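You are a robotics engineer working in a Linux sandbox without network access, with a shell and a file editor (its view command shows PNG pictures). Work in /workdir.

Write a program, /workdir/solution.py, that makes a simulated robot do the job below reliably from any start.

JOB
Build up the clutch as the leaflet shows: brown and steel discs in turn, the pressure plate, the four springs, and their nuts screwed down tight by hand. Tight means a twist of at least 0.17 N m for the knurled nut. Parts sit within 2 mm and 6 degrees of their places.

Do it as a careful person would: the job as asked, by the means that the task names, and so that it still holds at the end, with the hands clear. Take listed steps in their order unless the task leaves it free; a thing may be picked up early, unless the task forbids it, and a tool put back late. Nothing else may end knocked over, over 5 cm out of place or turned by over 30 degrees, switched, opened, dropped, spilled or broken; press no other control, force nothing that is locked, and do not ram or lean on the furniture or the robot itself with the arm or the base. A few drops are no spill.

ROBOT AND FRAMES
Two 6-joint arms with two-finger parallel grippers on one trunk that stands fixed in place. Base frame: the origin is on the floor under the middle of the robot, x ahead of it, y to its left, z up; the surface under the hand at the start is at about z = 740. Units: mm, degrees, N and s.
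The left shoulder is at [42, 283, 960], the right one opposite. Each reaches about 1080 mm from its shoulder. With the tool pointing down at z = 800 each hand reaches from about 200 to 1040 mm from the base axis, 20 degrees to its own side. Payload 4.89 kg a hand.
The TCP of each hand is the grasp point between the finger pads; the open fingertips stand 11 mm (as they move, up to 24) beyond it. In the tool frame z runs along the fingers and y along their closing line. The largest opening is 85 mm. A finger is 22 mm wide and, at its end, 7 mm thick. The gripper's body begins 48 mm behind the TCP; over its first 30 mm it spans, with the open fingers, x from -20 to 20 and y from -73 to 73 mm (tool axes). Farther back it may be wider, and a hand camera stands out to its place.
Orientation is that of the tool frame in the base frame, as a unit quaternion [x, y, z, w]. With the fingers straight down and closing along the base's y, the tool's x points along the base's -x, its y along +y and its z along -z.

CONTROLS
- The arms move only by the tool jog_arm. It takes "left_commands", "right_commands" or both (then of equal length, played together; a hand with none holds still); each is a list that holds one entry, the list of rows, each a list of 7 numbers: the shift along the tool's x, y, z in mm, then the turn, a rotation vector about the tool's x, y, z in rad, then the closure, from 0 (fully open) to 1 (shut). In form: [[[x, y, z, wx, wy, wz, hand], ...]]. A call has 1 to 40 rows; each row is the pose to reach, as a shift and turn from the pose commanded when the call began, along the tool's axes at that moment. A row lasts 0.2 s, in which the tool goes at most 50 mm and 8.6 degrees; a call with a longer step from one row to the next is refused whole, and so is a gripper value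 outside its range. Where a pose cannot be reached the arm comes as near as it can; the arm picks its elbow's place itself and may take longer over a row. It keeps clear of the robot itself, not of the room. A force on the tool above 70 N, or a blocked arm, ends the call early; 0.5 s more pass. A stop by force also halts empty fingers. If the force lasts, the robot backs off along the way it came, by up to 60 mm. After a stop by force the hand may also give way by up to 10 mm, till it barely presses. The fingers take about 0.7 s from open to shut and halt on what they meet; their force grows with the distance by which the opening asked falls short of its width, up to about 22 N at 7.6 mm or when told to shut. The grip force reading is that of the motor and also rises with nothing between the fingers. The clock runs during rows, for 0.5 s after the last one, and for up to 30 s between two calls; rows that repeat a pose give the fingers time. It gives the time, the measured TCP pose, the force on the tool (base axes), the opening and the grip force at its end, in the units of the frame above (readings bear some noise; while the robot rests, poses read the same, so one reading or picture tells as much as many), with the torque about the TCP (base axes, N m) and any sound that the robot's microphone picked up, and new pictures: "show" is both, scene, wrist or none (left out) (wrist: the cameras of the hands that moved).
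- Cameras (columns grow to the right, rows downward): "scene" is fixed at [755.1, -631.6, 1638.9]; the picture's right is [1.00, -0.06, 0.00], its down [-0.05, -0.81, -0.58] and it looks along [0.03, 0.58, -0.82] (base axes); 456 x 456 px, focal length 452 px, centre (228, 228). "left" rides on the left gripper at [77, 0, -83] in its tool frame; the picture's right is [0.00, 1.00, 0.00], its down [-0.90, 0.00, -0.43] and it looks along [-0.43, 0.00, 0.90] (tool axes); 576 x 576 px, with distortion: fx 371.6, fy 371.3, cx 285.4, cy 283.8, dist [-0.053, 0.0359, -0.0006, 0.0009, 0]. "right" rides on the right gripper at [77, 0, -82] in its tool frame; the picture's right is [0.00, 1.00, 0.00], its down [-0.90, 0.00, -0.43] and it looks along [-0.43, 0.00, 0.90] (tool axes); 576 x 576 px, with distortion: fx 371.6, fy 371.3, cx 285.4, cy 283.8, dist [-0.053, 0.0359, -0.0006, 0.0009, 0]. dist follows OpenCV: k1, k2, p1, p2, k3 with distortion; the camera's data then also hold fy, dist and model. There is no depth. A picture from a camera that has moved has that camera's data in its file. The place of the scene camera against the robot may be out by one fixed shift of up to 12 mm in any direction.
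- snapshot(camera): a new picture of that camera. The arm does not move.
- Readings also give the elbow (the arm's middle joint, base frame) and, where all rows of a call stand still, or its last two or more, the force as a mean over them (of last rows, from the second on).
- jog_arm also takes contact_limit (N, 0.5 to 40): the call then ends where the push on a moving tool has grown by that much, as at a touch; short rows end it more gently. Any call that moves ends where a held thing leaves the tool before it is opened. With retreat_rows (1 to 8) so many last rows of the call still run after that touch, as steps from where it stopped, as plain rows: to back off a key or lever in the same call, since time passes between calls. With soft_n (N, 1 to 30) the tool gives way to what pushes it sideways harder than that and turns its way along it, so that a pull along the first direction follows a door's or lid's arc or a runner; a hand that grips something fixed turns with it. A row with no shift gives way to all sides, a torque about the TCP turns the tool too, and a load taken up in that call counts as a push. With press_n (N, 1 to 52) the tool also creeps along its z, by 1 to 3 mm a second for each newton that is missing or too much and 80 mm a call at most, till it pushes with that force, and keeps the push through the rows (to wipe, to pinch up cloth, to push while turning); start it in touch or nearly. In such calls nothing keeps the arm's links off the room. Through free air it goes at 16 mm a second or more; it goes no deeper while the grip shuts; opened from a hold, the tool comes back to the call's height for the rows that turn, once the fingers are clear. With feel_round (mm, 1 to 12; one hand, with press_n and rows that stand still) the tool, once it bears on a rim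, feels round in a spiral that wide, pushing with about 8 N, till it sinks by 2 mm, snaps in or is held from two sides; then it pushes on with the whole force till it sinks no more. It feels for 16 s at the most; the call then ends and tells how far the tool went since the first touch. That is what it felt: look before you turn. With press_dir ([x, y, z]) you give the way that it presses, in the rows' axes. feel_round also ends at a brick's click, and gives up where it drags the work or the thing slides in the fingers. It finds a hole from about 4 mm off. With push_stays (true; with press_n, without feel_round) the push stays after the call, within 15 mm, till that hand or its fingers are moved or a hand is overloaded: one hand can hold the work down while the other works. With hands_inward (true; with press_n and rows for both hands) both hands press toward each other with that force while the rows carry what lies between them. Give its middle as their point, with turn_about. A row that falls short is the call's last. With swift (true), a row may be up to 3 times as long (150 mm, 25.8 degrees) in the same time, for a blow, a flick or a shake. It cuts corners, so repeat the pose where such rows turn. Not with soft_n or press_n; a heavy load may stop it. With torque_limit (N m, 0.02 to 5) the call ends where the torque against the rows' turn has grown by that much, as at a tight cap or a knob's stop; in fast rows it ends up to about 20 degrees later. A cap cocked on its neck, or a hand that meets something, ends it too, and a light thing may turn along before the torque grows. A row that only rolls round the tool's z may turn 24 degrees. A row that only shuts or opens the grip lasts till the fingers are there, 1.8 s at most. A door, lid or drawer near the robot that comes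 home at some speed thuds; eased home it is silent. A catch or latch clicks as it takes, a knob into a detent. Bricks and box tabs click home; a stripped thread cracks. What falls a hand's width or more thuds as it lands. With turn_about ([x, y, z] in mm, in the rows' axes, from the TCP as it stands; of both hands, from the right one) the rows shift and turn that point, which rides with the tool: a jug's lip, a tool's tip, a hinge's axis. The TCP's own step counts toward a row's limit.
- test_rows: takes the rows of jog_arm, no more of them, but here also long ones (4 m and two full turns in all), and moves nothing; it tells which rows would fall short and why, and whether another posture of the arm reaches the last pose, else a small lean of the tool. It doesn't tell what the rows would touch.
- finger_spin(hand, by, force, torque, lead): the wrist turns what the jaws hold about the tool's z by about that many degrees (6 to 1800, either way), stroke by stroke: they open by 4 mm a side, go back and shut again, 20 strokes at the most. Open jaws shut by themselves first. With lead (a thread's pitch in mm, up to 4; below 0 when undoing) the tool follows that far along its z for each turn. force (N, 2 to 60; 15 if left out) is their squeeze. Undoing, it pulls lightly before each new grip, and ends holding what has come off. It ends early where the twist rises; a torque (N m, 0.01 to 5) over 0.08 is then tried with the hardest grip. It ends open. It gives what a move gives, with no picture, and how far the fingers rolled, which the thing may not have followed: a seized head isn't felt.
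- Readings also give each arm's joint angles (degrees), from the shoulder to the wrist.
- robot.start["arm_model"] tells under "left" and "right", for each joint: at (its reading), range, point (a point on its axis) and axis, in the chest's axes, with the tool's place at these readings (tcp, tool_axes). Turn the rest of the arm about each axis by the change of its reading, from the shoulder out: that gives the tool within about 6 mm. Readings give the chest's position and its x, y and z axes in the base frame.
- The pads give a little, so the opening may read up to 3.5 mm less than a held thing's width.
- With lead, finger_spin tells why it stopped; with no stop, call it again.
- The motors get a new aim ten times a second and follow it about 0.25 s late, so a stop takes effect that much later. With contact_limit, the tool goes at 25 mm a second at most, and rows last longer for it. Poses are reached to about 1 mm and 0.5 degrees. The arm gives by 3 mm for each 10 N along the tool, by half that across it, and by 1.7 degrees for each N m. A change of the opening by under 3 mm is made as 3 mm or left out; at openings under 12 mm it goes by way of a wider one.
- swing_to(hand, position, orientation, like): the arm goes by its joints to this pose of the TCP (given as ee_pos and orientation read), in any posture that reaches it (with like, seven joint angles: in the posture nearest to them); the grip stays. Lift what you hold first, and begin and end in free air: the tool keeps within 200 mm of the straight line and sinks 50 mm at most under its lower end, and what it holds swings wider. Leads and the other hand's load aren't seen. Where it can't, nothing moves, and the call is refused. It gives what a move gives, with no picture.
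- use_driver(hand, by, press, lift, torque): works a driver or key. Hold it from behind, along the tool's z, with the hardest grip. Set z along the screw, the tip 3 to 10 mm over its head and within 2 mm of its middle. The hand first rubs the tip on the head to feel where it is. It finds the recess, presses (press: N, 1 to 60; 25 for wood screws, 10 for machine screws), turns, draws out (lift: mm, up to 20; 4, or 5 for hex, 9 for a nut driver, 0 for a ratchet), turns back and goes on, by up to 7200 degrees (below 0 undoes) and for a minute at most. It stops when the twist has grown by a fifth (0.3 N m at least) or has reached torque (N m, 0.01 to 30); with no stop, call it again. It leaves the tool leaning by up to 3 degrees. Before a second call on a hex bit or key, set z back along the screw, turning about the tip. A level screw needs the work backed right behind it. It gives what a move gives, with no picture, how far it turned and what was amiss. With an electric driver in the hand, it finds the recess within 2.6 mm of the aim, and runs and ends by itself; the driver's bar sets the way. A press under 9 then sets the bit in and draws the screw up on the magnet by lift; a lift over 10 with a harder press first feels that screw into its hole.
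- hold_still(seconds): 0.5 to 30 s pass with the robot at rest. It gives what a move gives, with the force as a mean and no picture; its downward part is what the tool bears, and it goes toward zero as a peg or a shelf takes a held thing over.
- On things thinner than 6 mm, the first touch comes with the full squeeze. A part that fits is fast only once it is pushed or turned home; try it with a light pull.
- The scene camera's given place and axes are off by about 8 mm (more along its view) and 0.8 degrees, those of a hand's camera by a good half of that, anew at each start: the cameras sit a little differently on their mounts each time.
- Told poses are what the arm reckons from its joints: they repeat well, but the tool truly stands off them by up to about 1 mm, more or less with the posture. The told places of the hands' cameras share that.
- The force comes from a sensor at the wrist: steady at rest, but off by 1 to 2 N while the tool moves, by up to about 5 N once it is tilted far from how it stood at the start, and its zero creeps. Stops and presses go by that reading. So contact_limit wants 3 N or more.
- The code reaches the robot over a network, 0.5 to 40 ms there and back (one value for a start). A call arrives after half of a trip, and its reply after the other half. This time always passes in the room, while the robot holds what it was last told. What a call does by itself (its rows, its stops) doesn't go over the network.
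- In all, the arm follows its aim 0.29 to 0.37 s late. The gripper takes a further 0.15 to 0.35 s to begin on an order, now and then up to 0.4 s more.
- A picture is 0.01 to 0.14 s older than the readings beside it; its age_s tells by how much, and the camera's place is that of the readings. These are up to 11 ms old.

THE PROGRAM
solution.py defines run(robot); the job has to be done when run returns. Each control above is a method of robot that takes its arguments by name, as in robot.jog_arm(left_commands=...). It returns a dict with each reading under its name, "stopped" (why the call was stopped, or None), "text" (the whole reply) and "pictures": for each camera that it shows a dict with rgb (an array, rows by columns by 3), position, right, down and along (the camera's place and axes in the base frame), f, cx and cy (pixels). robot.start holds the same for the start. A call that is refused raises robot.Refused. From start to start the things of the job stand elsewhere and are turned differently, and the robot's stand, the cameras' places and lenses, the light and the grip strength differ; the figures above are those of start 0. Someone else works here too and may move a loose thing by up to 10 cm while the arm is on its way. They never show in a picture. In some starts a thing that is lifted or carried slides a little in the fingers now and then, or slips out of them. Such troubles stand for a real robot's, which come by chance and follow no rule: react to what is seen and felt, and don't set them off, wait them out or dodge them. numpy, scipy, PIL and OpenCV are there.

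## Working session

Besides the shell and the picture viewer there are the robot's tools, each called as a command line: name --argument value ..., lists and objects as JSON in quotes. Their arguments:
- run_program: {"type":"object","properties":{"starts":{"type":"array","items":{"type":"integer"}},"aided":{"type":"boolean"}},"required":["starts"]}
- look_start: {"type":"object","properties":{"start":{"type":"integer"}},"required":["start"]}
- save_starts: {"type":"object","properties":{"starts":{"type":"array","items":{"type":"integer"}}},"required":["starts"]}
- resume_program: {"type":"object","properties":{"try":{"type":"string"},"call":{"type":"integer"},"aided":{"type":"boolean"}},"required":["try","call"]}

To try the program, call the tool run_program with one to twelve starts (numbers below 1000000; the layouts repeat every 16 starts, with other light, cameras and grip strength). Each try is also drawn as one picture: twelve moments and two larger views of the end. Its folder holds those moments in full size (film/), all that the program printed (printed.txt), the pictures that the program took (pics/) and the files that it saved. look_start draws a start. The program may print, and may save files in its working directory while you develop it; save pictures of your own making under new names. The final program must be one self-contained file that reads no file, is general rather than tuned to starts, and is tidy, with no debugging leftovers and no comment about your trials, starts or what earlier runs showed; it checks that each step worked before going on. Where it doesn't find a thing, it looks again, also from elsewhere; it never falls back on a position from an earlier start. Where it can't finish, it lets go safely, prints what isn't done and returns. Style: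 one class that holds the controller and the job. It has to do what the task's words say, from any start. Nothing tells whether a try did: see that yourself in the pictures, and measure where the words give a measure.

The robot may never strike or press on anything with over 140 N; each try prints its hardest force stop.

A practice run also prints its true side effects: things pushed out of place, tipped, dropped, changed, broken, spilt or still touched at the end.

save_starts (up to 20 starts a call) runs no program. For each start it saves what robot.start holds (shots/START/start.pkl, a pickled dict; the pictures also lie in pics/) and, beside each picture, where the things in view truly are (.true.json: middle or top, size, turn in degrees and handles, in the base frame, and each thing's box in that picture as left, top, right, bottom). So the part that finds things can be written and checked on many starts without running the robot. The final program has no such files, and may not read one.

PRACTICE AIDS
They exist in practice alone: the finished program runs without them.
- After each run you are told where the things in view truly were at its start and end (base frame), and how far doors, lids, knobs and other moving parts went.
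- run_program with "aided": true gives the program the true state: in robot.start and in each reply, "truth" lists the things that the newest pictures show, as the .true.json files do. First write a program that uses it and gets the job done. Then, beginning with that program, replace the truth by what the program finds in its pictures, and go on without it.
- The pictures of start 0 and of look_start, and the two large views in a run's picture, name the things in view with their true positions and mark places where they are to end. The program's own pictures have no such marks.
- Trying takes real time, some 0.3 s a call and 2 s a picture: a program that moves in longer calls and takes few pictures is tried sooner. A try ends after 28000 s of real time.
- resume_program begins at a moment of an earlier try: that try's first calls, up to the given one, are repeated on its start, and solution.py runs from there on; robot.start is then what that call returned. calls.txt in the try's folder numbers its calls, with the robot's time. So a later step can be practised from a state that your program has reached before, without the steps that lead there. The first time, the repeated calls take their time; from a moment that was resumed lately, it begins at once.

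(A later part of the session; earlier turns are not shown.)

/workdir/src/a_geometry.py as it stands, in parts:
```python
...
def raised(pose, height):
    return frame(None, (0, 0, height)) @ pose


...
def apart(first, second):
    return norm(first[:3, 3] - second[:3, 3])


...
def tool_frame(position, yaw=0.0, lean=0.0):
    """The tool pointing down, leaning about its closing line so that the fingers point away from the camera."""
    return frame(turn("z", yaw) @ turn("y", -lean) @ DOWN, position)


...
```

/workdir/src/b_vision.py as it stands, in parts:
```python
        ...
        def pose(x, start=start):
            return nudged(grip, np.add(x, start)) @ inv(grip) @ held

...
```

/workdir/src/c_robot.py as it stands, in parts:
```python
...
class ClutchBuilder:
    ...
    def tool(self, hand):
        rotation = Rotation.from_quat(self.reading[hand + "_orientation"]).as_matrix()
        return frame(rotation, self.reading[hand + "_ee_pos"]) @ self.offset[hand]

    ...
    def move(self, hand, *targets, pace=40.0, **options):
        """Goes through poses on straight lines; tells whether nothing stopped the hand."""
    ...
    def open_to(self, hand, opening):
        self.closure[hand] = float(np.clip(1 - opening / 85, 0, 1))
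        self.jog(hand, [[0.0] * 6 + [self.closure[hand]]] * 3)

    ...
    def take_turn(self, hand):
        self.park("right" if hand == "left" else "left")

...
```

```bash
cd /workdir && cat src/c_robot.py
```

```text
# ---------------------------------------------------------------- the robot and its job

class ClutchBuilder:
    TRAVEL = 180.0
    MAX_STRETCH, MAX_ROLL = 812.0, 160.0
    PARK = {"left": (560, 520, 1080), "right": (560, -520, 1080)}
    LOOKOUTS = {"left": ((720, 400, 1130), (720, 80, 1130)), "right": ((720, -380, 1130), (720, -100, 1130))}
    SURVEYS = (((0, 0, 0), 0), ((-60, 130, 0), 40), ((60, -130, -60), -30), ((-120, 0, 40), 0))

    # Heights: of the fingertips over a part's underside, and of the underside over the bench when the part
    # hovers over its place, how low it is then taken, and how low it has to get to be let go.
    GRIP_HEIGHT = {"brown": -5.0, "steel": -5.0, "plate": 13.0, "spring": 13.0, "nut": 1.5}
    HOVER = {"brown": BASKET_TOP + 0.5, "steel": BASKET_TOP + 5.5, "plate": 112.0, "spring": 112.0, "nut": 112.0}
    LOWERING = {"plate": (57.0, 67.0), "spring": (78.0, 88.0), "nut": (102.0, 107.0)}

    # The twist asked for each nut, N m. Where the fingers slip short of it, a lower one proves the nut tight.
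    TORQUES = (0.26, 0.26, 0.23, 0.205, 0.185)

    def __init__(self, robot):
        self.robot = robot
        self.reading = robot.start
        self.shoulder = {hand: np.add(robot.start["chest position"], robot.start["arm_model"][hand]["point"][0])
                         for hand in HANDS}
        self.closure = dict.fromkeys(HANDS, 0.0)
        self.offset = {hand: np.eye(4) for hand in HANDS}
        self.mount, self.balance = {}, {}
        self.bench = 740.0
        self.bare = np.zeros(MAP_SHAPE, np.float32)
        self.jig = None
        self.things, self.vacated, self.tried, self.mounted = [], [], [], []
        self.load = None
        self.trouble = None

    # ------------------------------------------------------------ moving

    def tool(self, hand):
        rotation = Rotation.from_quat(self.reading[hand + "_orientation"]).as_matrix()
        return frame(rotation, self.reading[hand + "_ee_pos"]) @ self.offset[hand]

    def opening(self, hand):
        return self.reading[hand + "_opening"]

    def posture(self, hand, pose):
        """The arm's stretch from shoulder to wrist, its heading and the roll of its last joint."""
        side = 133.0 if hand == "left" else -133.0
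        wrist = pose[:3, 3] - 242 * pose[:3, 2] - self.shoulder[hand]
        heading = np.arctan2(wrist[1], wrist[0]) + np.arcsin(side / np.hypot(*wrist[:2]))
        normal = np.array([-np.sin(heading), np.cos(heading), 0])
        link = np.cross(pose[:3, 2], normal)
        link /= norm(link)
        roll = np.arctan2(link @ pose[:3, 1] * -1, link @ pose[:3, 0] * -1)
        return norm(wrist + side * normal - 100 * link), np.degrees(heading), np.degrees(roll)

    def strain(self, hand, pose, lift):
        """How awkward it is to reach a pose from that far above; infinite where the arm cannot."""
        stretch, _, roll = self.posture(hand, raised(pose, lift))
        stretch = max(stretch, self.posture(hand, pose)[0])
        if stretch > self.MAX_STRETCH or abs(roll) > self.MAX_ROLL:
            return np.inf
        return abs(roll) / 30 + max(0.0, stretch - 795) / 4

    def within_reach(self, hand, pose):
        """The pose, drawn towards the shoulder as far as the arm needs."""
        pose = pose.copy()
        while (excess := self.posture(hand, pose)[0] - self.MAX_STRETCH - 2) > 0:
            inwards = self.shoulder[hand][:2] - pose[:2, 3]
            pose[:2, 3] += inwards / norm(inwards) * (excess + 0.2)
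        return pose

    def path(self, hand, start, end, pace):
        """Poses from start to end, turning the way round that the last joint allows."""
        ends = []
        for pose in (start, end):
            axis = np.cross(DOWN[2], pose[:3, 2])
            lean = axis * np.arccos(np.clip(-pose[2, 2], -1, 1)) / max(norm(axis), 1e-9)
            heading = self.posture(hand, pose)[1]
            yaw = yaw_of(Rotation.from_rotvec(-lean).as_matrix() @ pose[:3, :3] @ DOWN)
            ends.append(np.r_[pose[:3, 3], lean, heading + wrap(yaw - heading)])
        change = ends[1] - ends[0]
        count = max(1, norm(change[:3]) / pace, (np.degrees(norm(change[3:6])) + abs(change[6])) / 7.5)
        return [self.within_reach(hand, frame(Rotation.from_rotvec(each[3:6]).as_matrix() @ turn("z", each[6]) @ DOWN,
                                              each[:3]))
                for each in np.linspace(ends[0], ends[1], int(np.ceil(count)) + 1)[1:]]

    def row(self, hand, pose):
        step = self.offset[hand] @ inv(self.tool(hand)) @ pose @ inv(self.offset[hand])
        return [*map(float, step[:3, 3]), *map(float, Rotation.from_matrix(step[:3, :3]).as_rotvec()),
                self.closure[hand]]

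    def jog(self, hand, rows, **options):
        """Plays rows; tells whether they ran to their end."""
        self.reading = self.robot.jog_arm(**{hand + "_commands": [rows]}, **options)
        return not self.reading["stopped"]

    def move(self, hand, *targets, pace=40.0, **options):
        """Goes through poses on straight lines; tells whether nothing stopped the hand."""
        ends = [self.tool(hand), *targets]
        poses = [pose for start, end in zip(ends, ends[1:]) for pose in self.path(hand, start, end, pace)]
        while poses:
            rows = []
            while poses and len(rows) < 38 and angle_between(self.tool(hand), poses[0]) < 160:
                rows.append(self.row(hand, poses.pop(0)))
            if not self.jog(hand, rows + rows[-1:], **options):
                return False
        return True

    def settle(self, hand, target, tolerance=0.35):
        """Takes out what error remains. The joints stick on small steps, so each try comes anew from one side."""
        for _ in range(4):
            error = self.tool(hand)[:3, 3] - target[:3, 3]
            if norm(error * (1, 1, 0.5)) < tolerance and angle_between(self.tool(hand), target) < 0.45:
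                break
            self.move(hand, frame(None, (-1.5, 1.5, 2)) @ target, target, pace=10)

    def travel(self, hand, target, pace=40.0):
        """Goes up, over everything on the bench, and down to a pose."""
        start = self.tool(hand)
        over = [raised(pose, max(0.0, self.bench + self.TRAVEL - pose[2, 3])) for pose in (start, target)]
        return self.move(hand, *over, target, pace=pace)

    def open_to(self, hand, opening):
        self.closure[hand] = float(np.clip(1 - opening / 85, 0, 1))
        self.jog(hand, [[0.0] * 6 + [self.closure[hand]]] * 3)

    def park(self, hand):
        target = tool_frame(self.PARK[hand])
        if apart(self.tool(hand), target) > 10:
            self.travel(hand, target)

    def take_turn(self, hand):
        self.park("right" if hand == "left" else "left")

    # ------------------------------------------------------------ looking

    def look(self, hand):
        picture = self.robot.snapshot(camera=hand)["pictures"][hand]
        seen = picture, self.tool(hand), self.opening(hand)
        if hand not in self.mount:
            told = inv(self.tool(hand)) @ camera_frame(picture)
            view = make_view(*seen, told, np.ones(3))
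            mount, share = find_mount(view, told)
            self.mount[hand] = mount if share > 0.6 else told
            self.balance[hand] = find_balance(view, self.mount[hand])
        return make_view(*seen, self.mount[hand], self.balance[hand])

    def look_from(self, hand, pose):
        self.take_turn(hand)
        self.travel(hand, pose)
        if self.closure[hand]:
            self.open_to(hand, 85)
        return self.look(hand)

    def inspect(self, yaw=-25):
        """A view of the whole basket."""
        return self.look_from("left", tool_frame(self.jig[:3, 3] + (-20, 10, 160), yaw))

    def off_jig(self, pose):
        return norm(pose[:2, 3] - self.jig[:2, 3])

    def take_stock(self, view):
        """Brings the list of loose parts and the map of the bare bench up to date; returns the parts seen."""
        seen = [same_way_up(part(kind, pose), self.things) for kind in RADIUS
                for pose in (find_small if kind in SMALL else find_large)(view, kind, self.bench)
                if min(norm(pose[:2, 3] - each[:2]) for each in self.shoulder.values()) < 1020 + RADIUS[kind]]
        if self.jig is not None:
            seen = [thing for thing in seen if self.off_jig(thing.pose) > 80
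                    and not (thing.kind in SMALL and behind_posts(view, self.jig, thing.pose))]
        self.things = [thing for thing in self.things if not outdated(thing, view, seen)] + seen
        spots = project(view, map_points(self.bench))
        self.bare = np.where(sample(view.free, spots) > 0.99, sample(view.colour["bench"], spots), self.bare)
        return seen

    def survey(self, shift, yaw):
        views = []
        for hand in reversed(HANDS):
            for place in self.LOOKOUTS[hand]:
                views.append(self.look_from(hand, tool_frame(np.add(place, shift), yaw)))
                self.take_stock(views[-1])
        return views

    def stock(self, kind):
        """The loose parts of a kind; where none is known, the bench is searched."""
        for survey in (None, *self.SURVEYS):
            if survey:
                self.survey(*survey)
            things = [thing for thing in self.things if thing.kind == kind]
            if things:
                return things
        raise RuntimeError(f"no {NAMES[kind]} was found")

    def find_again(self, hand, thing):
        """Looks at a thing from above; returns the view and the nearest thing of its kind in it, if any."""
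        for height, yaw in ((200, 0), (330, 40)):
            view = self.look_from(hand, tool_frame((thing.pose[0, 3] - 20, thing.pose[1, 3], self.bench + height), yaw))
            alike = [other for other in self.take_stock(view)
                     if other.kind == thing.kind and apart(other.pose, thing.pose) < 130]
            if alike:
                break
        self.forget(thing)
        return view, min(alike, key=lambda other: apart(other.pose, thing.pose), default=None)

    def forget(self, *things):
        self.things = [thing for thing in self.things if all(thing is not other for other in things)]

    def missing(self, kind):
        return sum(thing.kind == kind for thing in self.things) + self.mounted.count(kind) < COUNT[kind]

    def trace(self, kind):
        """The pose of a flat part that was let go or lost; None if it lies plainly on the bench or isn't seen."""
        for yaw in (-25, 20):
            pose = find_in_basket(self.inspect(yaw), kind, self.jig, self.seat_height())
            if pose is not None:
                return pose
        for place in [self.jig] + ([] if self.trouble is None else [self.trouble]):
            x, y = place[:2, 3]
            views = [self.look_from("left" if y > -200 else "right", tool_frame((x - 30, y, self.bench + height), yaw))
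                     for height, yaw in ((300, 30), (230, -30))]
            self.take_stock(views[0])
            known = [thing.pose for thing in self.things if thing.kind == kind]
            pose = find_astray(views, kind, np.array([x, y, self.bench]), known)
            if pose is not None or not self.missing(kind):
                return pose
        return None

    def locate_jig(self):
        """Finds the basket and, from all round it, measures its pose and the left hand's camera."""
        for survey in self.SURVEYS:
            for guess in [place for view in self.survey(*survey)[::-1] for place in find_jig(view, self.bench)][:3]:
                view = self.look_from("left", tool_frame(guess[:3, 3] + (-15, 0, self.TRAVEL)))
                jig, share = fit_jig(view, guess)
                if share < 0.5:
                    continue
                views = []
                for yaw in (-25, -135, -80, 30, 110):
                    self.move("left", tool_frame(jig[:3, 3] + (-20, 10, 160), yaw))
                    views.append(self.look("left"))
                mount, offset, jig, share = calibrate(views, self.mount["left"], jig)
                if share > 0.6:
                    self.mount["left"], self.offset["left"] = mount, self.offset["left"] @ offset
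                    self.jig, self.bench = jig, jig[2, 3]
                    return
        raise RuntimeError("the basket was not found")

    # ------------------------------------------------------------ planning

    def obstacles(self, target=None):
        """Upright cylinders round the jig and the loose parts other than the target."""
        rows = [(0, 0, 80, 37), (0, 0, 68, HUB_TOP)]
        rows += [(x, y, 3.1, BASKET_TOP) for x, y in arc(71, 0, 72)[:, :2]]
        rows += [(x, y, 13, RAIL_TOP) for x, y in around(4, line((72, -72, 0), (72, 60, 0), 12))[:, :2]]
        rows += [(*post, *size) for post in POSTS for size in ((6.3, POST_TOP), (3.2, STUD_TOP))]
        rows += [(0, 0, 13, self.seat_height() + HEIGHT["plate"])] * self.mounted.count("plate")
        rows = [(*apply(self.jig, (x, y, 0))[:2], radius, self.bench + top) for x, y, radius, top in rows]
        for thing in self.things + self.on_posts():
            if thing is not target:
                rims = apply(thing.pose, rim_points(thing.kind))
                middle = rims.mean(0)
                rows.append((*middle[:2], norm(rims[:, :2] - middle[:2], axis=1).max(), rims[:, 2].max()))
        return np.array(rows)

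    def seat_height(self):
        """How high the discs in the basket reach."""
        return FLANGE + 0.3 + sum(HEIGHT[kind] for kind in self.mounted if kind in DISCS)

    def on_posts(self):
        """The springs and nuts that are in their places."""
        return [part(kind, self.jig @ frame(None, (*post, height)))
                for kind, height in (("spring", NUT_SEAT - HEIGHT["spring"]), ("nut", NUT_SEAT))
                for post in POSTS[:self.mounted.count(kind)]]

    def grasps(self, thing):
        """The poses in which the tool can hold a thing, each with a cost."""
        kind, tip = thing.kind, fingertip(WIDTH[thing.kind])
        if kind in DISCS:
            wall = [tool_frame((WALL_MIDDLE[kind], 0, 0), yaw, lean) @ frame(turn("x", skew))
                    @ frame(None, (0, 0, -self.GRIP_HEIGHT[kind] - 0.19 * lean))
                    for yaw in (-90, 90) for lean in range(0, 41, 8) for skew in (0, -5, 5, -10, 10, -15, 15)]
            spots = [(thing.pose @ frame(turn("z", angle)) @ spot, 3 * tilt_of(spot))
                     for angle in range(0, 360, 30) for spot in wall]
        elif kind in SMALL and thing.pose[2, 2] < 0.7:
            middle, lying = middle_of(kind, thing.pose), tilt_of(thing.pose) > 45
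            along = np.degrees(np.arctan2(*thing.pose[1::-1, 2 if lying else 0]))
            ways = [(yaw, lean, shift, cost + shift) for yaw in range(0, 360, 180 if lying else 30)
                    for lean, cost in ((-45, 0), (45, 25), (-20, 100), (20, 100), (3, 100))
                    for shift in np.linspace(0, HEIGHT[kind] / 2 + 3, 4 if lying else 1)]
< truncated lines 288-396 >
...astray else self.find_again(hand, thing)
        grasp = self.best_grasp(hand, thing, site, view)[1] if thing else None
        if grasp is None:
            return False
        self.tried.append(grasp)
        held = inv(grasp) @ thing.pose
        above = frame(None, (0, 0, 35) if kind in SMALL else thing.pose[:3, 2] * (25 if kind in DISCS else 35))
        opening = span(kind, held) + ROOM[kind]
        self.closure[hand] = 1 - opening / 85
        self.travel(hand, above @ grasp)
        pose = fit_closer(self.look(hand), thing, view)
        if pose is None:
            return False
        grasp = pose @ inv(held)
        self.settle(hand, above @ grasp, 0.6)
        self.move(hand, grasp, pace=4, contact_limit=5)
        if apart(self.tool(hand), grasp) < (6 if kind in DISCS or tilt_of(pose) > 45 else 2.5):
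            self.open_to(hand, 0)
        self.load = SimpleNamespace(hand=hand, kind=kind, held=inv(self.tool(hand)) @ pose)
        if not self.holds():
            self.load = None
            self.open_to(hand, opening)
            self.move(hand, above @ self.tool(hand), pace=12)
            return False
        self.forget(thing)
        if kind in DISCS and tilt_of(pose) < 2 and abs(pose[2, 3] - self.bench - RAIL_TOP) < 4:
            self.vacated.append(pose[:3, 3])
        return self.move(hand, raised(self.tool(hand), 45), pace=12) and self.holds()

    def in_hand(self, slack=0.2):
        """Measures how the load sits in the fingers now; tells whether it is still there."""
        load = self.load
        seen, share = fit_held(self.look(load.hand), load.kind, load.held, slack)
        if not self.holds() or share < (0.3 if load.kind == "spring" else 0.4):
            return False
        slid = apart(load.held, seen) > 1.5 or abs(yaw_of(inv(load.held) @ seen)) > 1.2
        if slid or slack >= 1 or load.kind not in DISCS:
            load.held = seen
        return True

    def haul(self, target):
        """Takes the load to a pose of the tool, low over the bench and high near the basket."""
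        hand, kind, poses = self.load.hand, self.load.kind, []
        body = np.vstack([gripper_cloud(WIDTH[kind]), apply(self.load.held, rim_points(kind))])
        for pose in (self.tool(hand), *self.path(hand, self.tool(hand), target, 30)):
            points = apply(pose, body)
            heights = np.interp(norm(points[:, :2] - self.jig[:2, 3], axis=1), (85, 130),
                                (140, 55) if kind in DISCS else (125, 48))
            poses.append(raised(pose, (self.bench + heights - points[:, 2]).max()))
        return self.move(hand, *poses, target, pace=30) and self.holds()

    def lower(self, height, pace, limit):
        """Lowers the load till it touches or its underside is that high."""
        self.move(self.load.hand, raised(self.tool(self.load.hand), self.bench + height - self.load_pose()[2, 3]),
                  pace=pace, contact_limit=limit)

    def let_go(self):
        load, self.load = self.load, None
        self.open_to(load.hand, span(load.kind, load.held) + 12)
        self.move(load.hand, raised(self.tool(load.hand), 50), pace=15)

    def put_down(self, site):
        """Sets the load down at a site on the bench; tells whether it got there."""
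        hand, kind = self.load.hand, self.load.kind
        goal = self.best_goal(hand, self.load.held, site)[1]
        if goal is None or not self.haul(raised(goal, 22)) or apart(self.tool(hand), raised(goal, 22)) > 10:
            return False
        self.move(hand, raised(goal, -3), pace=1.5, contact_limit=3)
        pose = goal @ self.load.held
        if kind != "nut" or pose[2, 2] > 0.7:
            pose = frame(None, middle_of(kind, pose) - (0, 0, HEIGHT[kind] / 2))
        self.things.append(part(kind, pose))
        self.let_go()
        return True

    def empty_hand(self):
        """Sets down whatever is left of the load."""
        for site in self.bench_sites(part(self.load.kind, self.load_pose())):
            if not self.holds() or self.put_down(site):
                break
        if self.load and self.holds():
            self.lower(-3, 3, 4)
        if self.load:
            self.let_go()

    def recover(self):
        """After a mishap with the load, frees the hand and looks where the part has got to."""
        hand = self.load.hand
        self.trouble = self.load_pose()
        self.empty_hand()
        self.take_stock(self.look_from(hand, tool_frame((*self.tool(hand)[:2, 3] - (30, 0), self.bench + 330))))

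    def relay(self, thing, onward):
        """Sets a thing upright where the left hand can take it; tells whether there was a way to try."""
        hands = [hand for hand in HANDS if self.best_grasp(hand, thing)[0] < np.inf]
        for site in self.bench_sites(thing, onward) if hands else ():
            cost, hand = min((self.best_grasp(hand, thing, site)[0], hand) for hand in hands)
            if cost < np.inf:
                if self.pick(hand, thing, site):
                    self.put_down(site)
                return True
        return False

    def carry(self, site):
        """Brings the left hand's load over its place, making up for any slide; tells whether it is there."""
        goal = self.best_goal("left", self.load.held, site)[1] if self.in_hand(1.0) else None
        if goal is None or not self.haul(raised(goal, 15)):
            return False
        seat = goal @ self.load.held
        for tolerance in np.linspace(0.6, 1.6, 6):
            if not self.in_hand():
                return False
            goal, error = seat @ inv(self.load.held), self.load_pose()[:3, 3] - seat[:3, 3]
            if max(norm(error * (1, 1, 0.5)), angle_between(self.tool("left"), goal)) < tolerance:
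                return True
            self.move("left", raised(goal, 5), goal, pace=4, contact_limit=6)
            if apart(self.tool("left"), goal) < 4.5:
                self.settle("left", goal)
            elif tolerance > 0.7:
                break
            else:
                self.move("left", raised(goal, 15), pace=10)
        return False

    def fetch(self, kind, site):
        """Does the next thing towards getting a part over its place; tells whether the left hand has it there."""
        things = self.stock(kind)
        options = [(self.best_grasp("left", thing, site)[0], thing) for thing in things]
        options.sort(key=lambda each: (each[0] if self.trouble is None else apart(each[1].pose, self.trouble),
                                       -each[1].pose[1, 3]))
        for cost, thing in options:
            if cost < np.inf and not (thing.astray and kind == "nut"):
                return self.pick("left", thing, site) and self.carry(site)
            if self.relay(thing, site):
                return False
        self.forget(*things)
        return False

    # ------------------------------------------------------------ the job

    def spin(self, angle, torque):
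        """Turns a nut on; tells whether the twist has risen to this torque."""
        self.reading = self.robot.finger_spin(hand="left", by=angle, lead=1.0, force=15, torque=torque)
        self.closure["left"] = float(np.clip(1 - self.opening("left") / 85, 0, 1))
        return "torque asked" in (self.reading["stopped"] or "")

    def put_in(self):
        """Lets the load go in its place, or lifts it off again if it doesn't go down or sinks past the thread."""
        kind, start = self.load.kind, self.tool("left")
        if kind in self.LOWERING:
            aim, enough = self.LOWERING[kind]
            self.lower(aim + 6, 3, 5)
            self.lower(aim, 1.5, 4)
            if kind == "nut":
                self.jog("left", [[0.0] * 6 + [1.0]] * 4, press_n=4)
            height = self.load_pose()[2, 3] - self.bench
            upside_down = kind == "nut" and height < NUT_SEAT + 3
            if upside_down:
                self.load.held = upturned(kind, self.load.held)
            if upside_down or height > enough:
                self.move("left", raised(start, 10), pace=5)
                return
        if kind == "nut":
            self.spin(450, self.TORQUES[0])
        self.let_go()

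    def wipe(self, pose):
        """Turns a disc that hangs on the hub or the walls with the shut fingertips till it drops."""
        local = inv(self.jig) @ pose
        sweep = np.linspace(12, -12, 13) * (1 if wrap(yaw_of(local), 30) > 0 else -1)
        tips = tool_frame((58.5, 0, 90), 90) @ frame(None, (0, 0, -fingertip(0)))
        strokes = [[self.jig @ frame(turn("z", side + angle)) @ tips @ frame(turn("z", roll)) for angle in sweep]
                   for side in range(0, 360, 90) for roll in (0, 180)]
        stroke = min(strokes, key=lambda each: max(self.strain("left", end, 30) for end in each[::6])
                     + 2 * apply(inv(pose), each[6][:3, 3])[2])
        self.open_to("left", 0)
        self.travel("left", stroke[0])
        self.move("left", raised(stroke[0], HUB_TOP - 90), pace=1.5, contact_limit=3)
        depth = self.tool("left")[2, 3] - stroke[0][2, 3] - 1
        self.move("left", *(raised(each, depth) for each in stroke), contact_limit=20)
        self.move("left", raised(self.tool("left"), 55), pace=15)

    def note_astray(self, kind, pose):
        self.things.append(part(kind, pose, astray=True))
        self.trouble = pose

    def flat_part_sits(self, kind):
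        """Tells whether a disc or the plate lies in its place; one that lies amiss is noted or eased in."""
        for _ in range(5):
            pose = self.trace(kind)
            if pose is None:
                return False
            if apart(pose, raised(self.jig, self.seat_height())) < 3.5 and tilt_of(pose) < 2.5:
                return True
            if any(self.best_grasp(hand, part(kind, pose))[0] < np.inf for hand in HANDS):
                self.note_astray(kind, pose)
                return False
            if kind in DISCS and self.off_jig(pose) < 15:
                self.wipe(pose)
        raise RuntimeError(f"a {NAMES[kind]} is stuck at the basket")

    def small_part_sits(self, kind, post):
        """Tells whether a spring or a nut is on its post; one that lies amiss on the plate is noted."""
        foot, face = self.jig @ frame(None, (*post, 0)), self.seat_height() + PLATE_FACE + 0.7
        for yaw in (-25, 20, -115, 110):
            view = self.inspect(yaw)
            height = height_on_post(view, kind, foot, (face, 82, POST_TOP) if kind == "spring" else (NUT_SEAT, 104))
            if height is not None and height < (face + 4 if kind == "spring" else STUD_TOP - 2):
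                return True
            strays = [raised(foot, height)] if height is not None else [
                pose for pose in find_small(without(view, self.on_posts()), kind, self.bench + face)
                if self.off_jig(pose) < 75
                and norm(apply(inv(self.jig), middle_of(kind, pose))[:2] - POSTS, axis=1).min() > 11]
            if strays:
                self.note_astray(kind, strays[0])
            self.take_stock(view)
            if strays or yaw > 0 and not self.missing(kind):
                break
        return False

    def mount_part(self, kind, post=(0, 0)):
        """Puts a part of this kind in its place and sees that it sits there."""
        site = self.jig_site(kind, post)
        self.trouble, self.tried = None, []
        may_sit = kind in SMALL and self.missing(kind)
        for _ in range(16):
            if may_sit and (self.small_part_sits(kind, post) if kind in SMALL else self.flat_part_sits(kind)):
                self.mounted.append(kind)
                return
            arrived = self.fetch(kind, site)
            if arrived:
                self.put_in()
            if self.load:
                self.recover()
            self.forget(*(thing for thing in self.things if thing.astray))
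            may_sit = arrived or self.trouble is not None and self.missing(kind)
        raise RuntimeError(f"a {NAMES[kind]} could not be put in its place")

    def tighten(self, post):
        """Screws a started nut down till it twice stops at the torque, at the foot of its thread."""
        foot = self.jig @ frame(None, (*post, 0))
        grips = [tool_frame(foot[:3, 3] + (0, 0, NUT_SEAT + 9.5), yaw, lean) @ frame(None, (0, 0, 7 - fingertip(24)))
                 for lean in range(13) for yaw in (-15, -5, -25, 5, -35)]
        grip = next((pose for pose in grips if self.strain("left", pose, 3) < np.inf), grips[-5])
        self.open_to("left", WIDTH["nut"] + 12)
        self.travel("left", raised(grip, 25))
        torques, stops, was_seated = self.TORQUES, 0, False
        for _ in range(18):
            self.move("left", raised(grip, 3), grip, pace=4, contact_limit=8)
            self.settle("left", grip, 0.6)
            height = height_on_post(self.look("left"), "nut", foot, (NUT_SEAT, 104))
            seated = height is not None and height < NUT_SEAT + 2.2
            if seated and stops > 1:
                print(f"Nut {self.mounted.count('nut')} is down and tight at {torques[0]} N m.")
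                self.move("left", raised(grip, 45), pace=15)
                return
            if self.spin(720, torques[0]):
                stops += 1
            elif was_seated:
                torques = torques[1:] or torques
            was_seated = seated
            if self.opening("left") < WIDTH["nut"] + 8:
                self.open_to("left", WIDTH["nut"] + 12)
        raise RuntimeError("a nut did not come down tight")

    def stand_clear(self):
        """Sets down what is held and takes both hands away."""
        try:
            if self.load:
                self.empty_hand()
            for hand in HANDS:
                self.park(hand)
        except self.robot.Refused as error:
            print(f"The hands could not be taken clear: {error}.")

    def build(self):
        """Does the job step by step; where it cannot go on, it frees the hands and tells what is left."""
        steps = [("find the basket", self.locate_jig, ())]
        steps += [(f"lay {NAMES[kind]} (disc {i + 1})", self.mount_part, (kind,)) for i, kind in enumerate(STACK)]
        steps += [("lay the pressure plate", self.mount_part, ("plate",))]
        steps += [(f"set spring {i + 1}", self.mount_part, ("spring", post)) for i, post in enumerate(POSTS)]
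        for i, post in enumerate(POSTS):
            steps.append((f"start nut {i + 1}", self.mount_part, ("nut", post)))
            steps.append((f"tighten nut {i + 1}", self.tighten, (post,)))
        for done, (_, step, arguments) in enumerate(steps):
            try:
                step(*arguments)
            except (RuntimeError, ValueError, self.robot.Refused) as error:
                print(f"Stopped: {error}. Not done: {', '.join(name for name, _, _ in steps[done:])}.")
                break
        else:
            print("The clutch is built up.")
        self.stand_clear()
```

```bash
cd /workdir && sed -n 285,400p src/c_robot.py
```

```text
            ways = [(yaw, lean, shift, cost + shift) for yaw in range(0, 360, 180 if lying else 30)
                    for lean, cost in ((-45, 0), (45, 25), (-20, 100), (20, 100), (3, 100))
                    for shift in np.linspace(0, HEIGHT[kind] / 2 + 3, 4 if lying else 1)]
            ways += [(yaw, lean, 0, 150) for yaw in (-90, 90) for lean in (3, 15, -15, 30, -30)]
            spots = [(frame(turn("z", along + yaw), middle) @ tool_frame((-np.sign(lean) * shift, 0, 0), 0, lean)
                      @ frame(None, (0, 0, 5 if lying else 4)), cost) for yaw, lean, shift, cost in ways]
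        else:
            shifts = box((0, -7, 7), (0,), (0, HEIGHT[kind] - self.GRIP_HEIGHT[kind] - 6.5))
            spots = [(thing.pose @ frame(turn("z", yaw), (0, 0, self.GRIP_HEIGHT[kind] + 0.19 * lean))
                      @ tool_frame(shift, 0, lean), lean / 2 + 2 * norm(shift))
                     for yaw in range(0, 360, 15) for lean in (0, 3, 5, 7, 9, 12, 16, 20, 25)
                     for shift in (shifts if thing.astray and kind in SMALL else shifts[:1])]
        for spot, cost in spots:
            floor = apply(thing.pose, rim_points(kind))[:, 2].min() + 0.5
            if kind in DISCS:
                floor = self.bench + (HUB_TOP + 1.5 if self.off_jig(spot) < 80 else -2.5)
            rise = max(0.0, floor - apply(spot, box((-11, 11), (-18, 18), (0,)))[:, 2].min())
            if rise < 5:
                yield raised(spot, rise) @ frame(None, (0, 0, -tip)), cost + rise

    def best_goal(self, hand, held, site):
        """The least awkward pose of the tool that brings a held thing to one of a site's seats, and its cost."""
        best = np.inf, None
        for goal in (seat @ inv(held) for seat in site.seats):
            cost = self.strain(hand, goal, site.lift) if goal[2, 2] < 0 and tilt_of(goal) < site.lean else np.inf
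            if cost < best[0]:
                best = min(best, (cost + site.cost(goal), goal), key=lambda each: each[0])
        return best

    def crowding(self, pose, opening, obstacles):
        """What it costs to have the open hand among obstacles."""
        cloud = gripper_cloud(opening)
        points = apply(pose, cloud)
        gap = min(clearance(points, obstacles), points[cloud[:, 2] < -10, 2].min() - self.bench)
        return np.inf if gap < 1.5 else max(0.0, 12 - gap) ** 2 / 5

    def best_grasp(self, hand, thing, site=None, view=None):
        """The best pose to take a thing in so that it can go on to a site, and its cost."""
        obstacles, options = self.obstacles(thing), []
        soles = box(np.linspace(-14, 14, 8), (-26, -22, -18, -15, -13, 13, 15, 18, 22, 26), (fingertip(20) - 2,))
        for grasp, cost in self.grasps(thing):
            cost += self.strain(hand, grasp, 20)
            if cost < np.inf:
                opening = span(thing.kind, inv(grasp) @ thing.pose) + ROOM[thing.kind]
                cost += self.crowding(grasp, opening, obstacles) + angle_between(grasp, self.tool(hand)) / 90
                if view and apply(grasp, soles)[:, 2].min() < self.bench + RAIL_TOP + 1:
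                    cost += 30 * (1 - colour_share(view, "bench", apply(grasp, soles)))
                cost += sum(10 for old in self.tried if apart(old, grasp) < 8 and angle_between(old, grasp) < 10)
                options.append((cost, grasp))
        best = np.inf, None
        for cost, grasp in sorted(options, key=lambda each: each[0]):
            if cost < best[0]:
                cost += self.best_goal(hand, inv(grasp) @ thing.pose, site)[0] if site else 0
                best = min(best, (cost, grasp), key=lambda each: each[0])
        return best

    def jig_site(self, kind, post):
        """The poses in which a part may hover over its place."""
        def between_posts(goal):
            closing = yaw_of(inv(self.jig) @ goal)
            return 0.0 if kind in SMALL or abs(wrap(closing, 90)) < 10 else np.inf

        step = 10 if kind in SMALL else 30 if kind in DISCS else 90
        seats = [self.jig @ frame(turn("z", yaw), (*post, self.HOVER[kind])) for yaw in range(0, 360, step)]
        return SimpleNamespace(seats=seats, lift=45 if kind in DISCS else 3, lean=14, cost=between_posts)

    def free_places(self, kind, obstacles):
        """Places that both hands may reach and where a part of this kind has room, the best first."""
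        def gaps(places):
            return (norm(places[:, None, :2] - obstacles[:, :2], axis=2) - obstacles[:, 2]).min(1) - RADIUS[kind]

        bare = ring_mean(self.bare, np.ones_like(self.bare), 0, RADIUS[kind] + 14)[0][::4, ::4].ravel()
        places = map_points(self.bench)[::4, ::4].reshape(-1, 3)
        far = np.max([norm(places[:, :2] - self.shoulder[hand][:2], axis=1) for hand in HANDS], axis=0)
        far -= WALL_MIDDLE.get(kind, 0) / 2
        merit = np.minimum(gaps(places), 45) + 200 * bare - np.maximum(0, far - 860) / 3 - far / 50
        merit[(gaps(places) < 4) | (bare < 0.85) | (far > 960) | (places[:, 0] < 590 + RADIUS[kind] / 2)] = -np.inf
        found = []
        while merit.max() > -np.inf and len(found) < 12:
            found.append(places[merit.argmax()])
            merit[norm(places - found[-1], axis=1) < 20] = -np.inf
        rails = [place for place in self.vacated if kind not in SMALL and gaps(place[None])[0] > 4]
        return found + sorted(rails, key=lambda place: place[0] + place[1])

    def bench_sites(self, thing, onward=None):
        """Sites to set a thing down at, upright or nearer to it, from which the left hand can take it onward."""
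        kind, obstacles, slants = thing.kind, self.obstacles(thing), [np.eye(3)]
        if kind in SMALL and tilt_of(thing.pose) > 45:
            slants = [turn("y", tilt) for tilt in (22, -22, 90, -90) + ((158, -158) if kind == "spring" else ())]
        elif kind == "nut" and thing.pose[2, 2] < 0:
            slants = [turn("y", 180)] + [turn("y", 105) @ turn("z", roll) for roll in range(0, 360, 30)]
        middle = frame(None, (0, 0, HEIGHT[kind] / 2))
        for place in self.free_places(kind, obstacles):
            there = part(kind, frame(None, place))
            if onward is None or self.best_grasp("left", there, onward)[0] < np.inf:
                seats = [there.pose @ middle @ frame(turn("z", yaw) @ slant) @ inv(middle)
                         for yaw in range(0, 360, 15) for slant in slants]
                yield SimpleNamespace(seats=seats, lift=50, lean=43,
                                      cost=lambda goal: self.crowding(goal, WIDTH[kind] + ROOM[kind], obstacles))

    # ------------------------------------------------------------ handling

    def holds(self):
        return abs(self.opening(self.load.hand) - span(self.load.kind, self.load.held) + 1) < 4

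    def load_pose(self):
        return self.tool(self.load.hand) @ self.load.held

    def pick(self, hand, thing, site):
        """Takes a thing up so that it can go on to a site; tells whether the hand holds it."""
        kind = thing.kind
        view, thing = (None, thing) if thing.astray else self.find_again(hand, thing)
        grasp = self.best_grasp(hand, thing, site, view)[1] if thing else None
        if grasp is None:
            return False
        self.tried.append(grasp)
```

```bash
cd /workdir && sed -n 605,668p runs/025_start5/log.txt | cut -c1-260; sed -n 570,592p runs/025_start5/calls.txt | cut -c1-300
```

```text
!! DROP nut 99 h 126
538 haul>move>open_to l 3  t1198 [843.8 -2.4 892.5] F [0.3 1.8 -0.5] M [-0.25 0.02 -0.02] op 32.8 0.0 
539 haul>move>open_to l 3  t1200 [843.8 -2.4 892.5] F [0.0 2.1 -0.2] M [-0.30 -0.02 -0.02] op 0.0 36.0 
<< FALSE 539 carry
>> 539 recover 
>> 539 empty_hand 
540 empty_hand>let_go>open_to l 3  t1202 [843.8 -2.4 892.5] F [0.0 2.0 -0.6] M [-0.29 -0.02 -0.02] op 36.0 0.1 
541 empty_hand>let_go>move l 5  t1204 [844.1 -2.5 942.4] F [0.1 2.2 -0.4] M [-0.29 0.00 0.00] op 36.0 0.0 
543 recover>look_from>open_to l 3  t1208 [797.1 7.1 1069.5] F [0.0 1.9 0.0] M [-0.24 0.00 0.00] op 85.2 0.2 
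544 LOOK look_from l br[-0.3 0.4 52.9]t0y0 st[-0.3 0.4 55.9]t0y0 br[-0.3 0.4 57.9]t0y0 st[-0.3 0.4 49.9]t0y0 br[-0.3 -0.6 47.9]t0y0 pl[-0.3 -0.6 74.9]t0y0 sp[24.7 -24.6 83.9]t180y6 sp[24.7 25.4 83.9]t180y12 sp[-25.3 -25.6 83.9]t0y4 sp[-25.3 25.4 83.9]t180y-3 n
>> 544 small_part_sits nut 
546 LOOK look_from l br[-0.3 0.4 52.9]t0y0 st[-0.3 0.4 55.9]t0y0 br[-0.3 0.4 57.9]t0y0 st[-0.3 0.4 49.9]t0y0 br[-0.3 -0.6 47.9]t0y0 pl[-0.3 -0.6 74.9]t0y0 sp[24.7 -24.6 83.9]t180y6 sp[24.7 25.4 83.9]t180y12 sp[-25.3 -25.6 83.9]t0y4 sp[-25.3 25.4 83.9]t180y-3 n
   post nut None
<< FALSE 546 small_part_sits
>> 546 relay nut[862 -16 822]t90 
>> 546 pick right nut[862 -16 822]t90 
548 LOOK pick r br[-0.3 0.4 52.9]t0y0 st[-0.3 0.4 55.9]t0y0 br[-0.3 0.4 57.9]t0y0 st[-0.3 0.4 49.9]t0y0 br[-0.3 -0.6 47.9]t0y0 pl[-0.3 -0.6 74.9]t0y0 sp[24.7 -24.6 83.9]t180y6 sp[24.7 25.4 83.9]t180y12 sp[-25.3 -25.6 83.9]t0y4 sp[-25.3 25.4 83.9]t180y-3 nu[-12
   settled 4 [3.03 -2.76 0.24] 0.56
553 f>pick>move r 10 {'contact_limit': 5} t1224 [871.6 -20.8 874.2] F [-1.1 0.8 3.0] M [-0.06 -0.05 0.03] op 22.4 0.0 stopped in row 3 (right hand): the force on the tool changed
554 f>pick>open_to r 3  t1226 [871.5 -22.4 874.7] F [0.1 1.6 2.2] M [-0.13 0.04 -0.03] op 22.4 0.2 
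555 f>pick>move r 4  t1227 [872.0 -21.8 909.4] F [-0.5 1.0 -0.2] M [-0.13 -0.08 0.00] op 22.4 0.0 
<< FALSE 555 pick
>> 555 small_part_sits nut 
558 LOOK look_from l br[-0.3 0.4 52.9]t0y0 st[-0.3 0.4 55.9]t0y0 br[-0.3 0.4 57.9]t0y0 st[-0.3 0.4 49.9]t0y0 br[-0.3 -0.6 47.9]t0y0 pl[-0.3 -0.6 74.9]t0y0 sp[24.7 -24.6 83.9]t180y6 sp[24.7 25.4 83.9]t180y12 sp[-25.3 -25.6 83.9]t0y4 sp[-25.3 25.4 83.9]t180y-3 n
   post nut None
<< FALSE 558 small_part_sits
>> 558 relay nut[862 -16 822]t90 
>> 558 pick right nut[862 -16 822]t90 
560 LOOK pick r br[-0.3 0.4 52.9]t0y0 st[-0.3 0.4 55.9]t0y0 br[-0.3 0.4 57.9]t0y0 st[-0.3 0.4 49.9]t0y0 br[-0.3 -0.6 47.9]t0y0 pl[-0.3 -0.6 74.9]t0y0 sp[24.7 -24.6 83.9]t180y6 sp[24.7 25.4 83.9]t180y12 sp[-25.3 -25.6 83.9]t0y4 sp[-25.3 25.4 83.9]t180y-3 nu[-12
   settled 2 [0.04 -0.16 -1.06] 0.28
563 f>pick>move r 10 {'contact_limit': 5} t1245 [869.3 -18.5 859.1] F [1.3 1.1 -0.7] M [-0.19 0.10 0.00] op 22.4 0.1 stopped in row 6 (right hand): the force on the tool changed
564 f>pick>open_to r 3  t1246 [869.2 -18.4 859.7] F [1.3 1.1 -0.4] M [-0.19 0.07 0.00] op 22.4 0.1 
565 f>pick>move r 4  t1248 [869.5 -17.7 895.6] F [0.1 0.9 0.8] M [-0.13 -0.02 -0.01] op 22.4 0.0 
<< FALSE 565 pick
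>> 565 small_part_sits nut 
568 LOOK look_from l br[-0.3 0.4 52.9]t0y0 st[-0.3 0.4 55.9]t0y0 br[-0.3 0.4 57.9]t0y0 st[-0.3 0.4 49.9]t0y0 br[-0.3 -0.6 47.9]t0y0 pl[-0.3 -0.6 74.9]t0y0 sp[24.7 -24.6 83.9]t180y6 sp[24.7 25.4 83.9]t180y12 sp[-25.3 -25.6 83.9]t0y4 sp[-25.3 25.4 83.9]t180y-3 n
   post nut None
<< FALSE 568 small_part_sits
>> 568 relay nut[862 -16 822]t90 
>> 568 pick right nut[862 -16 822]t90 
570 LOOK pick r br[-0.3 0.4 52.9]t0y0 st[-0.3 0.4 55.9]t0y0 br[-0.3 0.4 57.9]t0y0 st[-0.3 0.4 49.9]t0y0 br[-0.3 -0.6 47.9]t0y0 pl[-0.3 -0.6 74.9]t0y0 sp[24.7 -24.6 83.9]t180y6 sp[24.7 25.4 83.9]t180y12 sp[-25.3 -25.6 83.9]t0y4 sp[-25.3 25.4 83.9]t180y-3 nu[-12
   settled 4 [2.16 -2.49 10.51] 2.44
575 f>pick>move r 13 {'contact_limit': 5} t1266 [870.5 -16.8 885.3] F [-2.3 -15.5 32.5] M [2.25 0.48 0.17] op 22.4 0.0  right hand out of reach, approached as far as the arm can: row 2 (row 2: the arm would meet the other arm; short by 4.0 mm and 0.0 degrees)
576 f>pick>open_to r 3  t1267 [870.6 -16.8 885.3] F [-2.2 -15.6 32.4] M [2.27 0.48 0.15] op 22.4 0.0 
577 f>pick>move r 4  t1268 [870.6 -16.8 885.3] F [-2.1 -15.5 32.1] M [2.26 0.49 0.16] op 22.4 0.0  right hand out of reach, approached as far as the arm can: row 1 (row 1: the arm would meet the other arm; short by 12.0 mm and 0.0 degrees)
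<< FALSE 577 pick
>> 577 small_part_sits nut 
580 LOOK look_from l br[-0.3 0.4 52.9]t0y0 st[-0.3 0.4 55.9]t0y0 br[-0.3 0.4 57.9]t0y0 st[-0.3 0.4 49.9]t0y0 br[-0.3 -0.6 47.9]t0y0 pl[-0.3 -0.6 74.9]t0y0 sp[24.7 -24.6 83.9]t180y6 sp[24.7 25.4 83.9]t180y12 sp[-25.3 -25.6 83.9]t0y4 sp[-25.3 25.4 83.9]t180y-3 n
   post nut None
582 look_from>travel>move l 10  t1274 [856.8 70.0 912.0] F [-5.0 2.5 -4.2] M [-0.13 -0.49 -0.29] op 84.8 0.1 stopped in row 3 (left hand): the force on the tool passed i stops so far: 1, the hardest at 71 N
583 LOOK look_from l br[-0.3 0.4 52.9]t0y0 st[-0.3 0.4 55.9]t0y0 br[-0.3 0.4 57.9]t0y0 st[-0.3 0.4 49.9]t0y0 br[-0.3 -0.6 47.9]t0y0 pl[-0.3 -0.6 74.9]t0y0 sp[24.7 -24.6 83.9]t180y6 sp[24.7 25.4 83.9]t180y12 sp[-25.3 -25.6 83.9]t0y4 sp[-25.3 25.4 83.9]t180y-3 n
   post nut None
586 LOOK look_from l br[-0.3 0.4 52.9]t0y0 st[-0.3 0.4 55.9]t0y0 br[-0.3 0.4 57.9]t0y0 st[-0.3 0.4 49.9]t0y0 br[-0.3 -0.6 47.9]t0y0 pl[-0.3 -0.6 74.9]t0y0 sp[24.7 -24.6 83.9]t180y6 sp[24.7 25.4 83.9]t180y12 sp[-25.3 -25.6 83.9]t0y4 sp[-25.3 25.4 83.9]t180y-3 n
   post nut None
<< FALSE 586 small_part_sits
>> 586 relay nut[862 -16 822]t90 
>> 586 pick left nut[862 -16 822]t90 
588 LOOK pick l br[-0.3 0.4 52.9]t0y0 st[-0.3 0.4 55.9]t0y0 br[-0.3 0.4 57.9]t0y0 st[-0.3 0.4 49.9]t0y0 br[-0.3 -0.6 47.9]t0y0 pl[-0.3 -0.6 74.9]t0y0 sp[24.7 -24.6 83.9]t180y6 sp[24.7 25.4 83.9]t180y12 sp[-25.3 -25.6 83.9]t0y4 sp[-25.3 25.4 83.9]t180y-3 nu[-12
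   settled 1 [0.54 0.17 0.21] 0.37
590 f>pick>move l 10 {'contact_limit': 5} t1292 [867.4 -13.0 841.2] F [-0.7 2.4 0.2] M [-0.31 -0.09 0.01] op 22.8 0.1  stops so far: 1, the hardest at 71 N
591 f>pick>open_to l 3  t1294 [867.4 -13.0 841.1] F [-0.5 2.5 0.2] M [-0.32 -0.08 0.01] op 12.8 44.1  stops so far: 1, the hardest at 71 N
592 f>pick>move l 5  t1295 [867.4 -12.7 886.4] F [-0.1 2.6 -1.1] M [-0.33 -0.03 -0.01] op 12.8 43.4  stops so far: 1, the hardest at 71 N
>> 592 put_down 
593 haul>haul>move l 15  t1299 [647.7 0.6 786.9] F [0.0 2.3 -0.4] M [-0.29 0.01 0.01] op 12.8 43.8  stops so far: 1, the hardest at 71 N
570 1261.0 s snapshot
571 1262.2 s jog_arm
572 1263.1 s jog_arm
573 1264.0 s jog_arm
574 1264.9 s jog_arm
575 1266.0 s jog_arm
576 1267.4 s jog_arm
577 1268.3 s jog_arm
578 1269.2 s jog_arm
579 1270.6 s jog_arm
580 1270.6 s snapshot
581 1272.7 s jog_arm
582 1273.7 s jog_arm
583 1273.8 s snapshot
584 1279.2 s jog_arm
585 1283.1 s jog_arm
586 1283.1 s snapshot
587 1287.8 s jog_arm
588 1287.8 s snapshot
589 1289.2 s jog_arm
590 1291.9 s jog_arm
591 1293.6 s jog_arm
592 1295.3 s jog_arm
```

```bash
cd /workdir && python - <<'EOF'
p='src/c_robot.py'
s=open(p).read()
old=s[s.index('    def travel(self, hand, target, pace=40.0):'):s.index('    def open_to(self, hand, opening):')]
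new='''    def hop(self, hand, target):
        """Goes up, over everything on the bench, and down to a pose."""
        start = self.tool(hand)
        over = [raised(pose, max(0.0, self.bench + self.TRAVEL - pose[2, 3])) for pose in (start, target)]
        self.move(hand, *over, target)

    def park(self, hand):
        target = tool_frame(self.PARK[hand])
        if apart(self.tool(hand), target) > 10:
            self.hop(hand, target)

    def travel(self, hand, target):
        """Takes a hand to a pose over the bench, with the other one out of its way."""
        self.park("right" if hand == "left" else "left")
        self.hop(hand, target)

'''
s=s.replace(old,new)
old=s[s.index('    def park(self, hand):\n        target = tool_frame(self.PARK[hand])\n        if apart(self.tool(hand), target) > 10:\n            self.travel'):s.index('    # ------------------------------------------------------------ looking')]
s=s.replace(old,'')
s=s.replace('''        self.take_turn(hand)
        self.travel(hand, pose)''','''        self.travel(hand, pose)''')
open(p,'w').write(s)
EOF
grep -n "take_turn\|travel(" src/*.py dev/*.py | cut -c1-170; sed -n 108,140p src/c_robot.py; cat dev/build.sh; cat dev/job.py
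```

```text
src/c_robot.py:128:    def travel(self, hand, target):
src/c_robot.py:151:        self.travel(hand, pose)
src/c_robot.py:406:        self.travel(hand, above @ grasp)
src/c_robot.py:573:        self.travel("left", stroke[0])
src/c_robot.py:642:        self.travel("left", raised(grip, 25))
dev/cand.py:869:    def travel(self, hand, target, pace=40.0):
dev/cand.py:882:            self.travel(hand, target)
dev/cand.py:884:    def take_turn(self, hand):
dev/cand.py:901:        self.take_turn(hand)
dev/cand.py:902:        self.travel(hand, pose)
dev/cand.py:1157:        self.travel(hand, above @ grasp)
dev/cand.py:1324:        self.travel("left", stroke[0])
dev/cand.py:1393:        self.travel("left", raised(grip, 25))
dev/final_v1.py:845:    def travel(self, hand, target, pace=40.0):
dev/final_v1.py:858:            self.travel(hand, target)
dev/final_v1.py:860:    def take_turn(self, hand):
dev/final_v1.py:877:        self.take_turn(hand)
dev/final_v1.py:878:        self.travel(hand, pose)
dev/final_v1.py:1125:        self.travel(hand, above @ grasp)
dev/final_v1.py:1286:        self.travel("left", stroke[0])
dev/final_v1.py:1355:        self.travel("left", raised(grip, 25))

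    def settle(self, hand, target, tolerance=0.35):
        """Takes out what error remains. The joints stick on small steps, so each try comes anew from one side."""
        for _ in range(4):
            error = self.tool(hand)[:3, 3] - target[:3, 3]
            if norm(error * (1, 1, 0.5)) < tolerance and angle_between(self.tool(hand), target) < 0.45:
                break
            self.move(hand, frame(None, (-1.5, 1.5, 2)) @ target, target, pace=10)

    def hop(self, hand, target):
        """Goes up, over everything on the bench, and down to a pose."""
        start = self.tool(hand)
        over = [raised(pose, max(0.0, self.bench + self.TRAVEL - pose[2, 3])) for pose in (start, target)]
        self.move(hand, *over, target)

    def park(self, hand):
        target = tool_frame(self.PARK[hand])
        if apart(self.tool(hand), target) > 10:
            self.hop(hand, target)

    def travel(self, hand, target):
        """Takes a hand to a pose over the bench, with the other one out of its way."""
        self.park("right" if hand == "left" else "left")
        self.hop(hand, target)

    def open_to(self, hand, opening):
        self.closure[hand] = float(np.clip(1 - opening / 85, 0, 1))
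        self.jog(hand, [[0.0] * 6 + [self.closure[hand]]] * 3)

    # ------------------------------------------------------------ looking

    def look(self, hand):
        picture = self.robot.snapshot(camera=hand)["pictures"][hand]
#!/bin/bash
# build.sh [jobfile]: dev build
cd /workdir; cat src/a_geometry.py <(echo; echo) src/b_vision.py src/c_robot.py dev/tail.py ${1:-dev/job.py} > solution.py; python dev/undef.py
SEED=400; DIST=dict(spring=(95,140),nut=(85,160))
def job(b):
    i=which(b); rng=np.random.default_rng(i+SEED); done=set(); orig=b.haul
    def haul(target):
        key=len(b.mounted); kind=b.load.kind
        if key in done or b.load.hand!='left' or b.off_jig(target@b.load.held)>60 or kind not in DIST: return orig(target)
        done.add(key); d=rng.uniform(*DIST[kind]); mv=b.move
        def move(hand,*poses,**k):
            b.move=mv; end=(poses[-1]@b.load.held)[:2,3]
            far=[norm((p@b.load.held)[:2,3]-end) for p in poses]
            n=next(j for j,f in enumerate(far) if f<=d)
            last=poses[n]
            if n: last=next((p for p in b.path(hand,poses[n-1],poses[n],2) if norm((p@b.load.held)[:2,3]-end)<=d),last)
            if not mv(hand,*poses[:n],last,**k): return False
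            say(b.robot,'!! DROP',kind,round(d),'h',round(b.load_pose()[2,3]-b.bench)); b.open_to(hand,WIDTH[kind]+8); b.open_to(hand,0); return False
        b.move=move; return orig(target)
    b.haul=haul
    mp=b.mount_part
    def mount_part(kind,*a):
        if kind=='nut' and b.mounted.count('nut') in (1,):
            b.stock('nut'); c=[t for t in b.things if t.kind=='nut' and t.pose[2,2]>0.9]; t=c[rng.integers(len(c))]; t.pose=upturned('nut',t.pose); say(b.robot,'!! FLIP',fm(t.pose[:3,3]))
        return mp(kind,*a)
    b.mount_part=mount_part; b.build()
```

```bash
cd /workdir && bash dev/build.sh && tail -5 solution.py
```

```text
    def mount_part(kind,*a):
        if kind=='nut' and b.mounted.count('nut') in (1,):
            b.stock('nut'); c=[t for t in b.things if t.kind=='nut' and t.pose[2,2]>0.9]; t=c[rng.integers(len(c))]; t.pose=upturned('nut',t.pose); say(b.robot,'!! FLIP',fm(t.pose[:3,3]))
        return mp(kind,*a)
    b.mount_part=mount_part; b.build()
```

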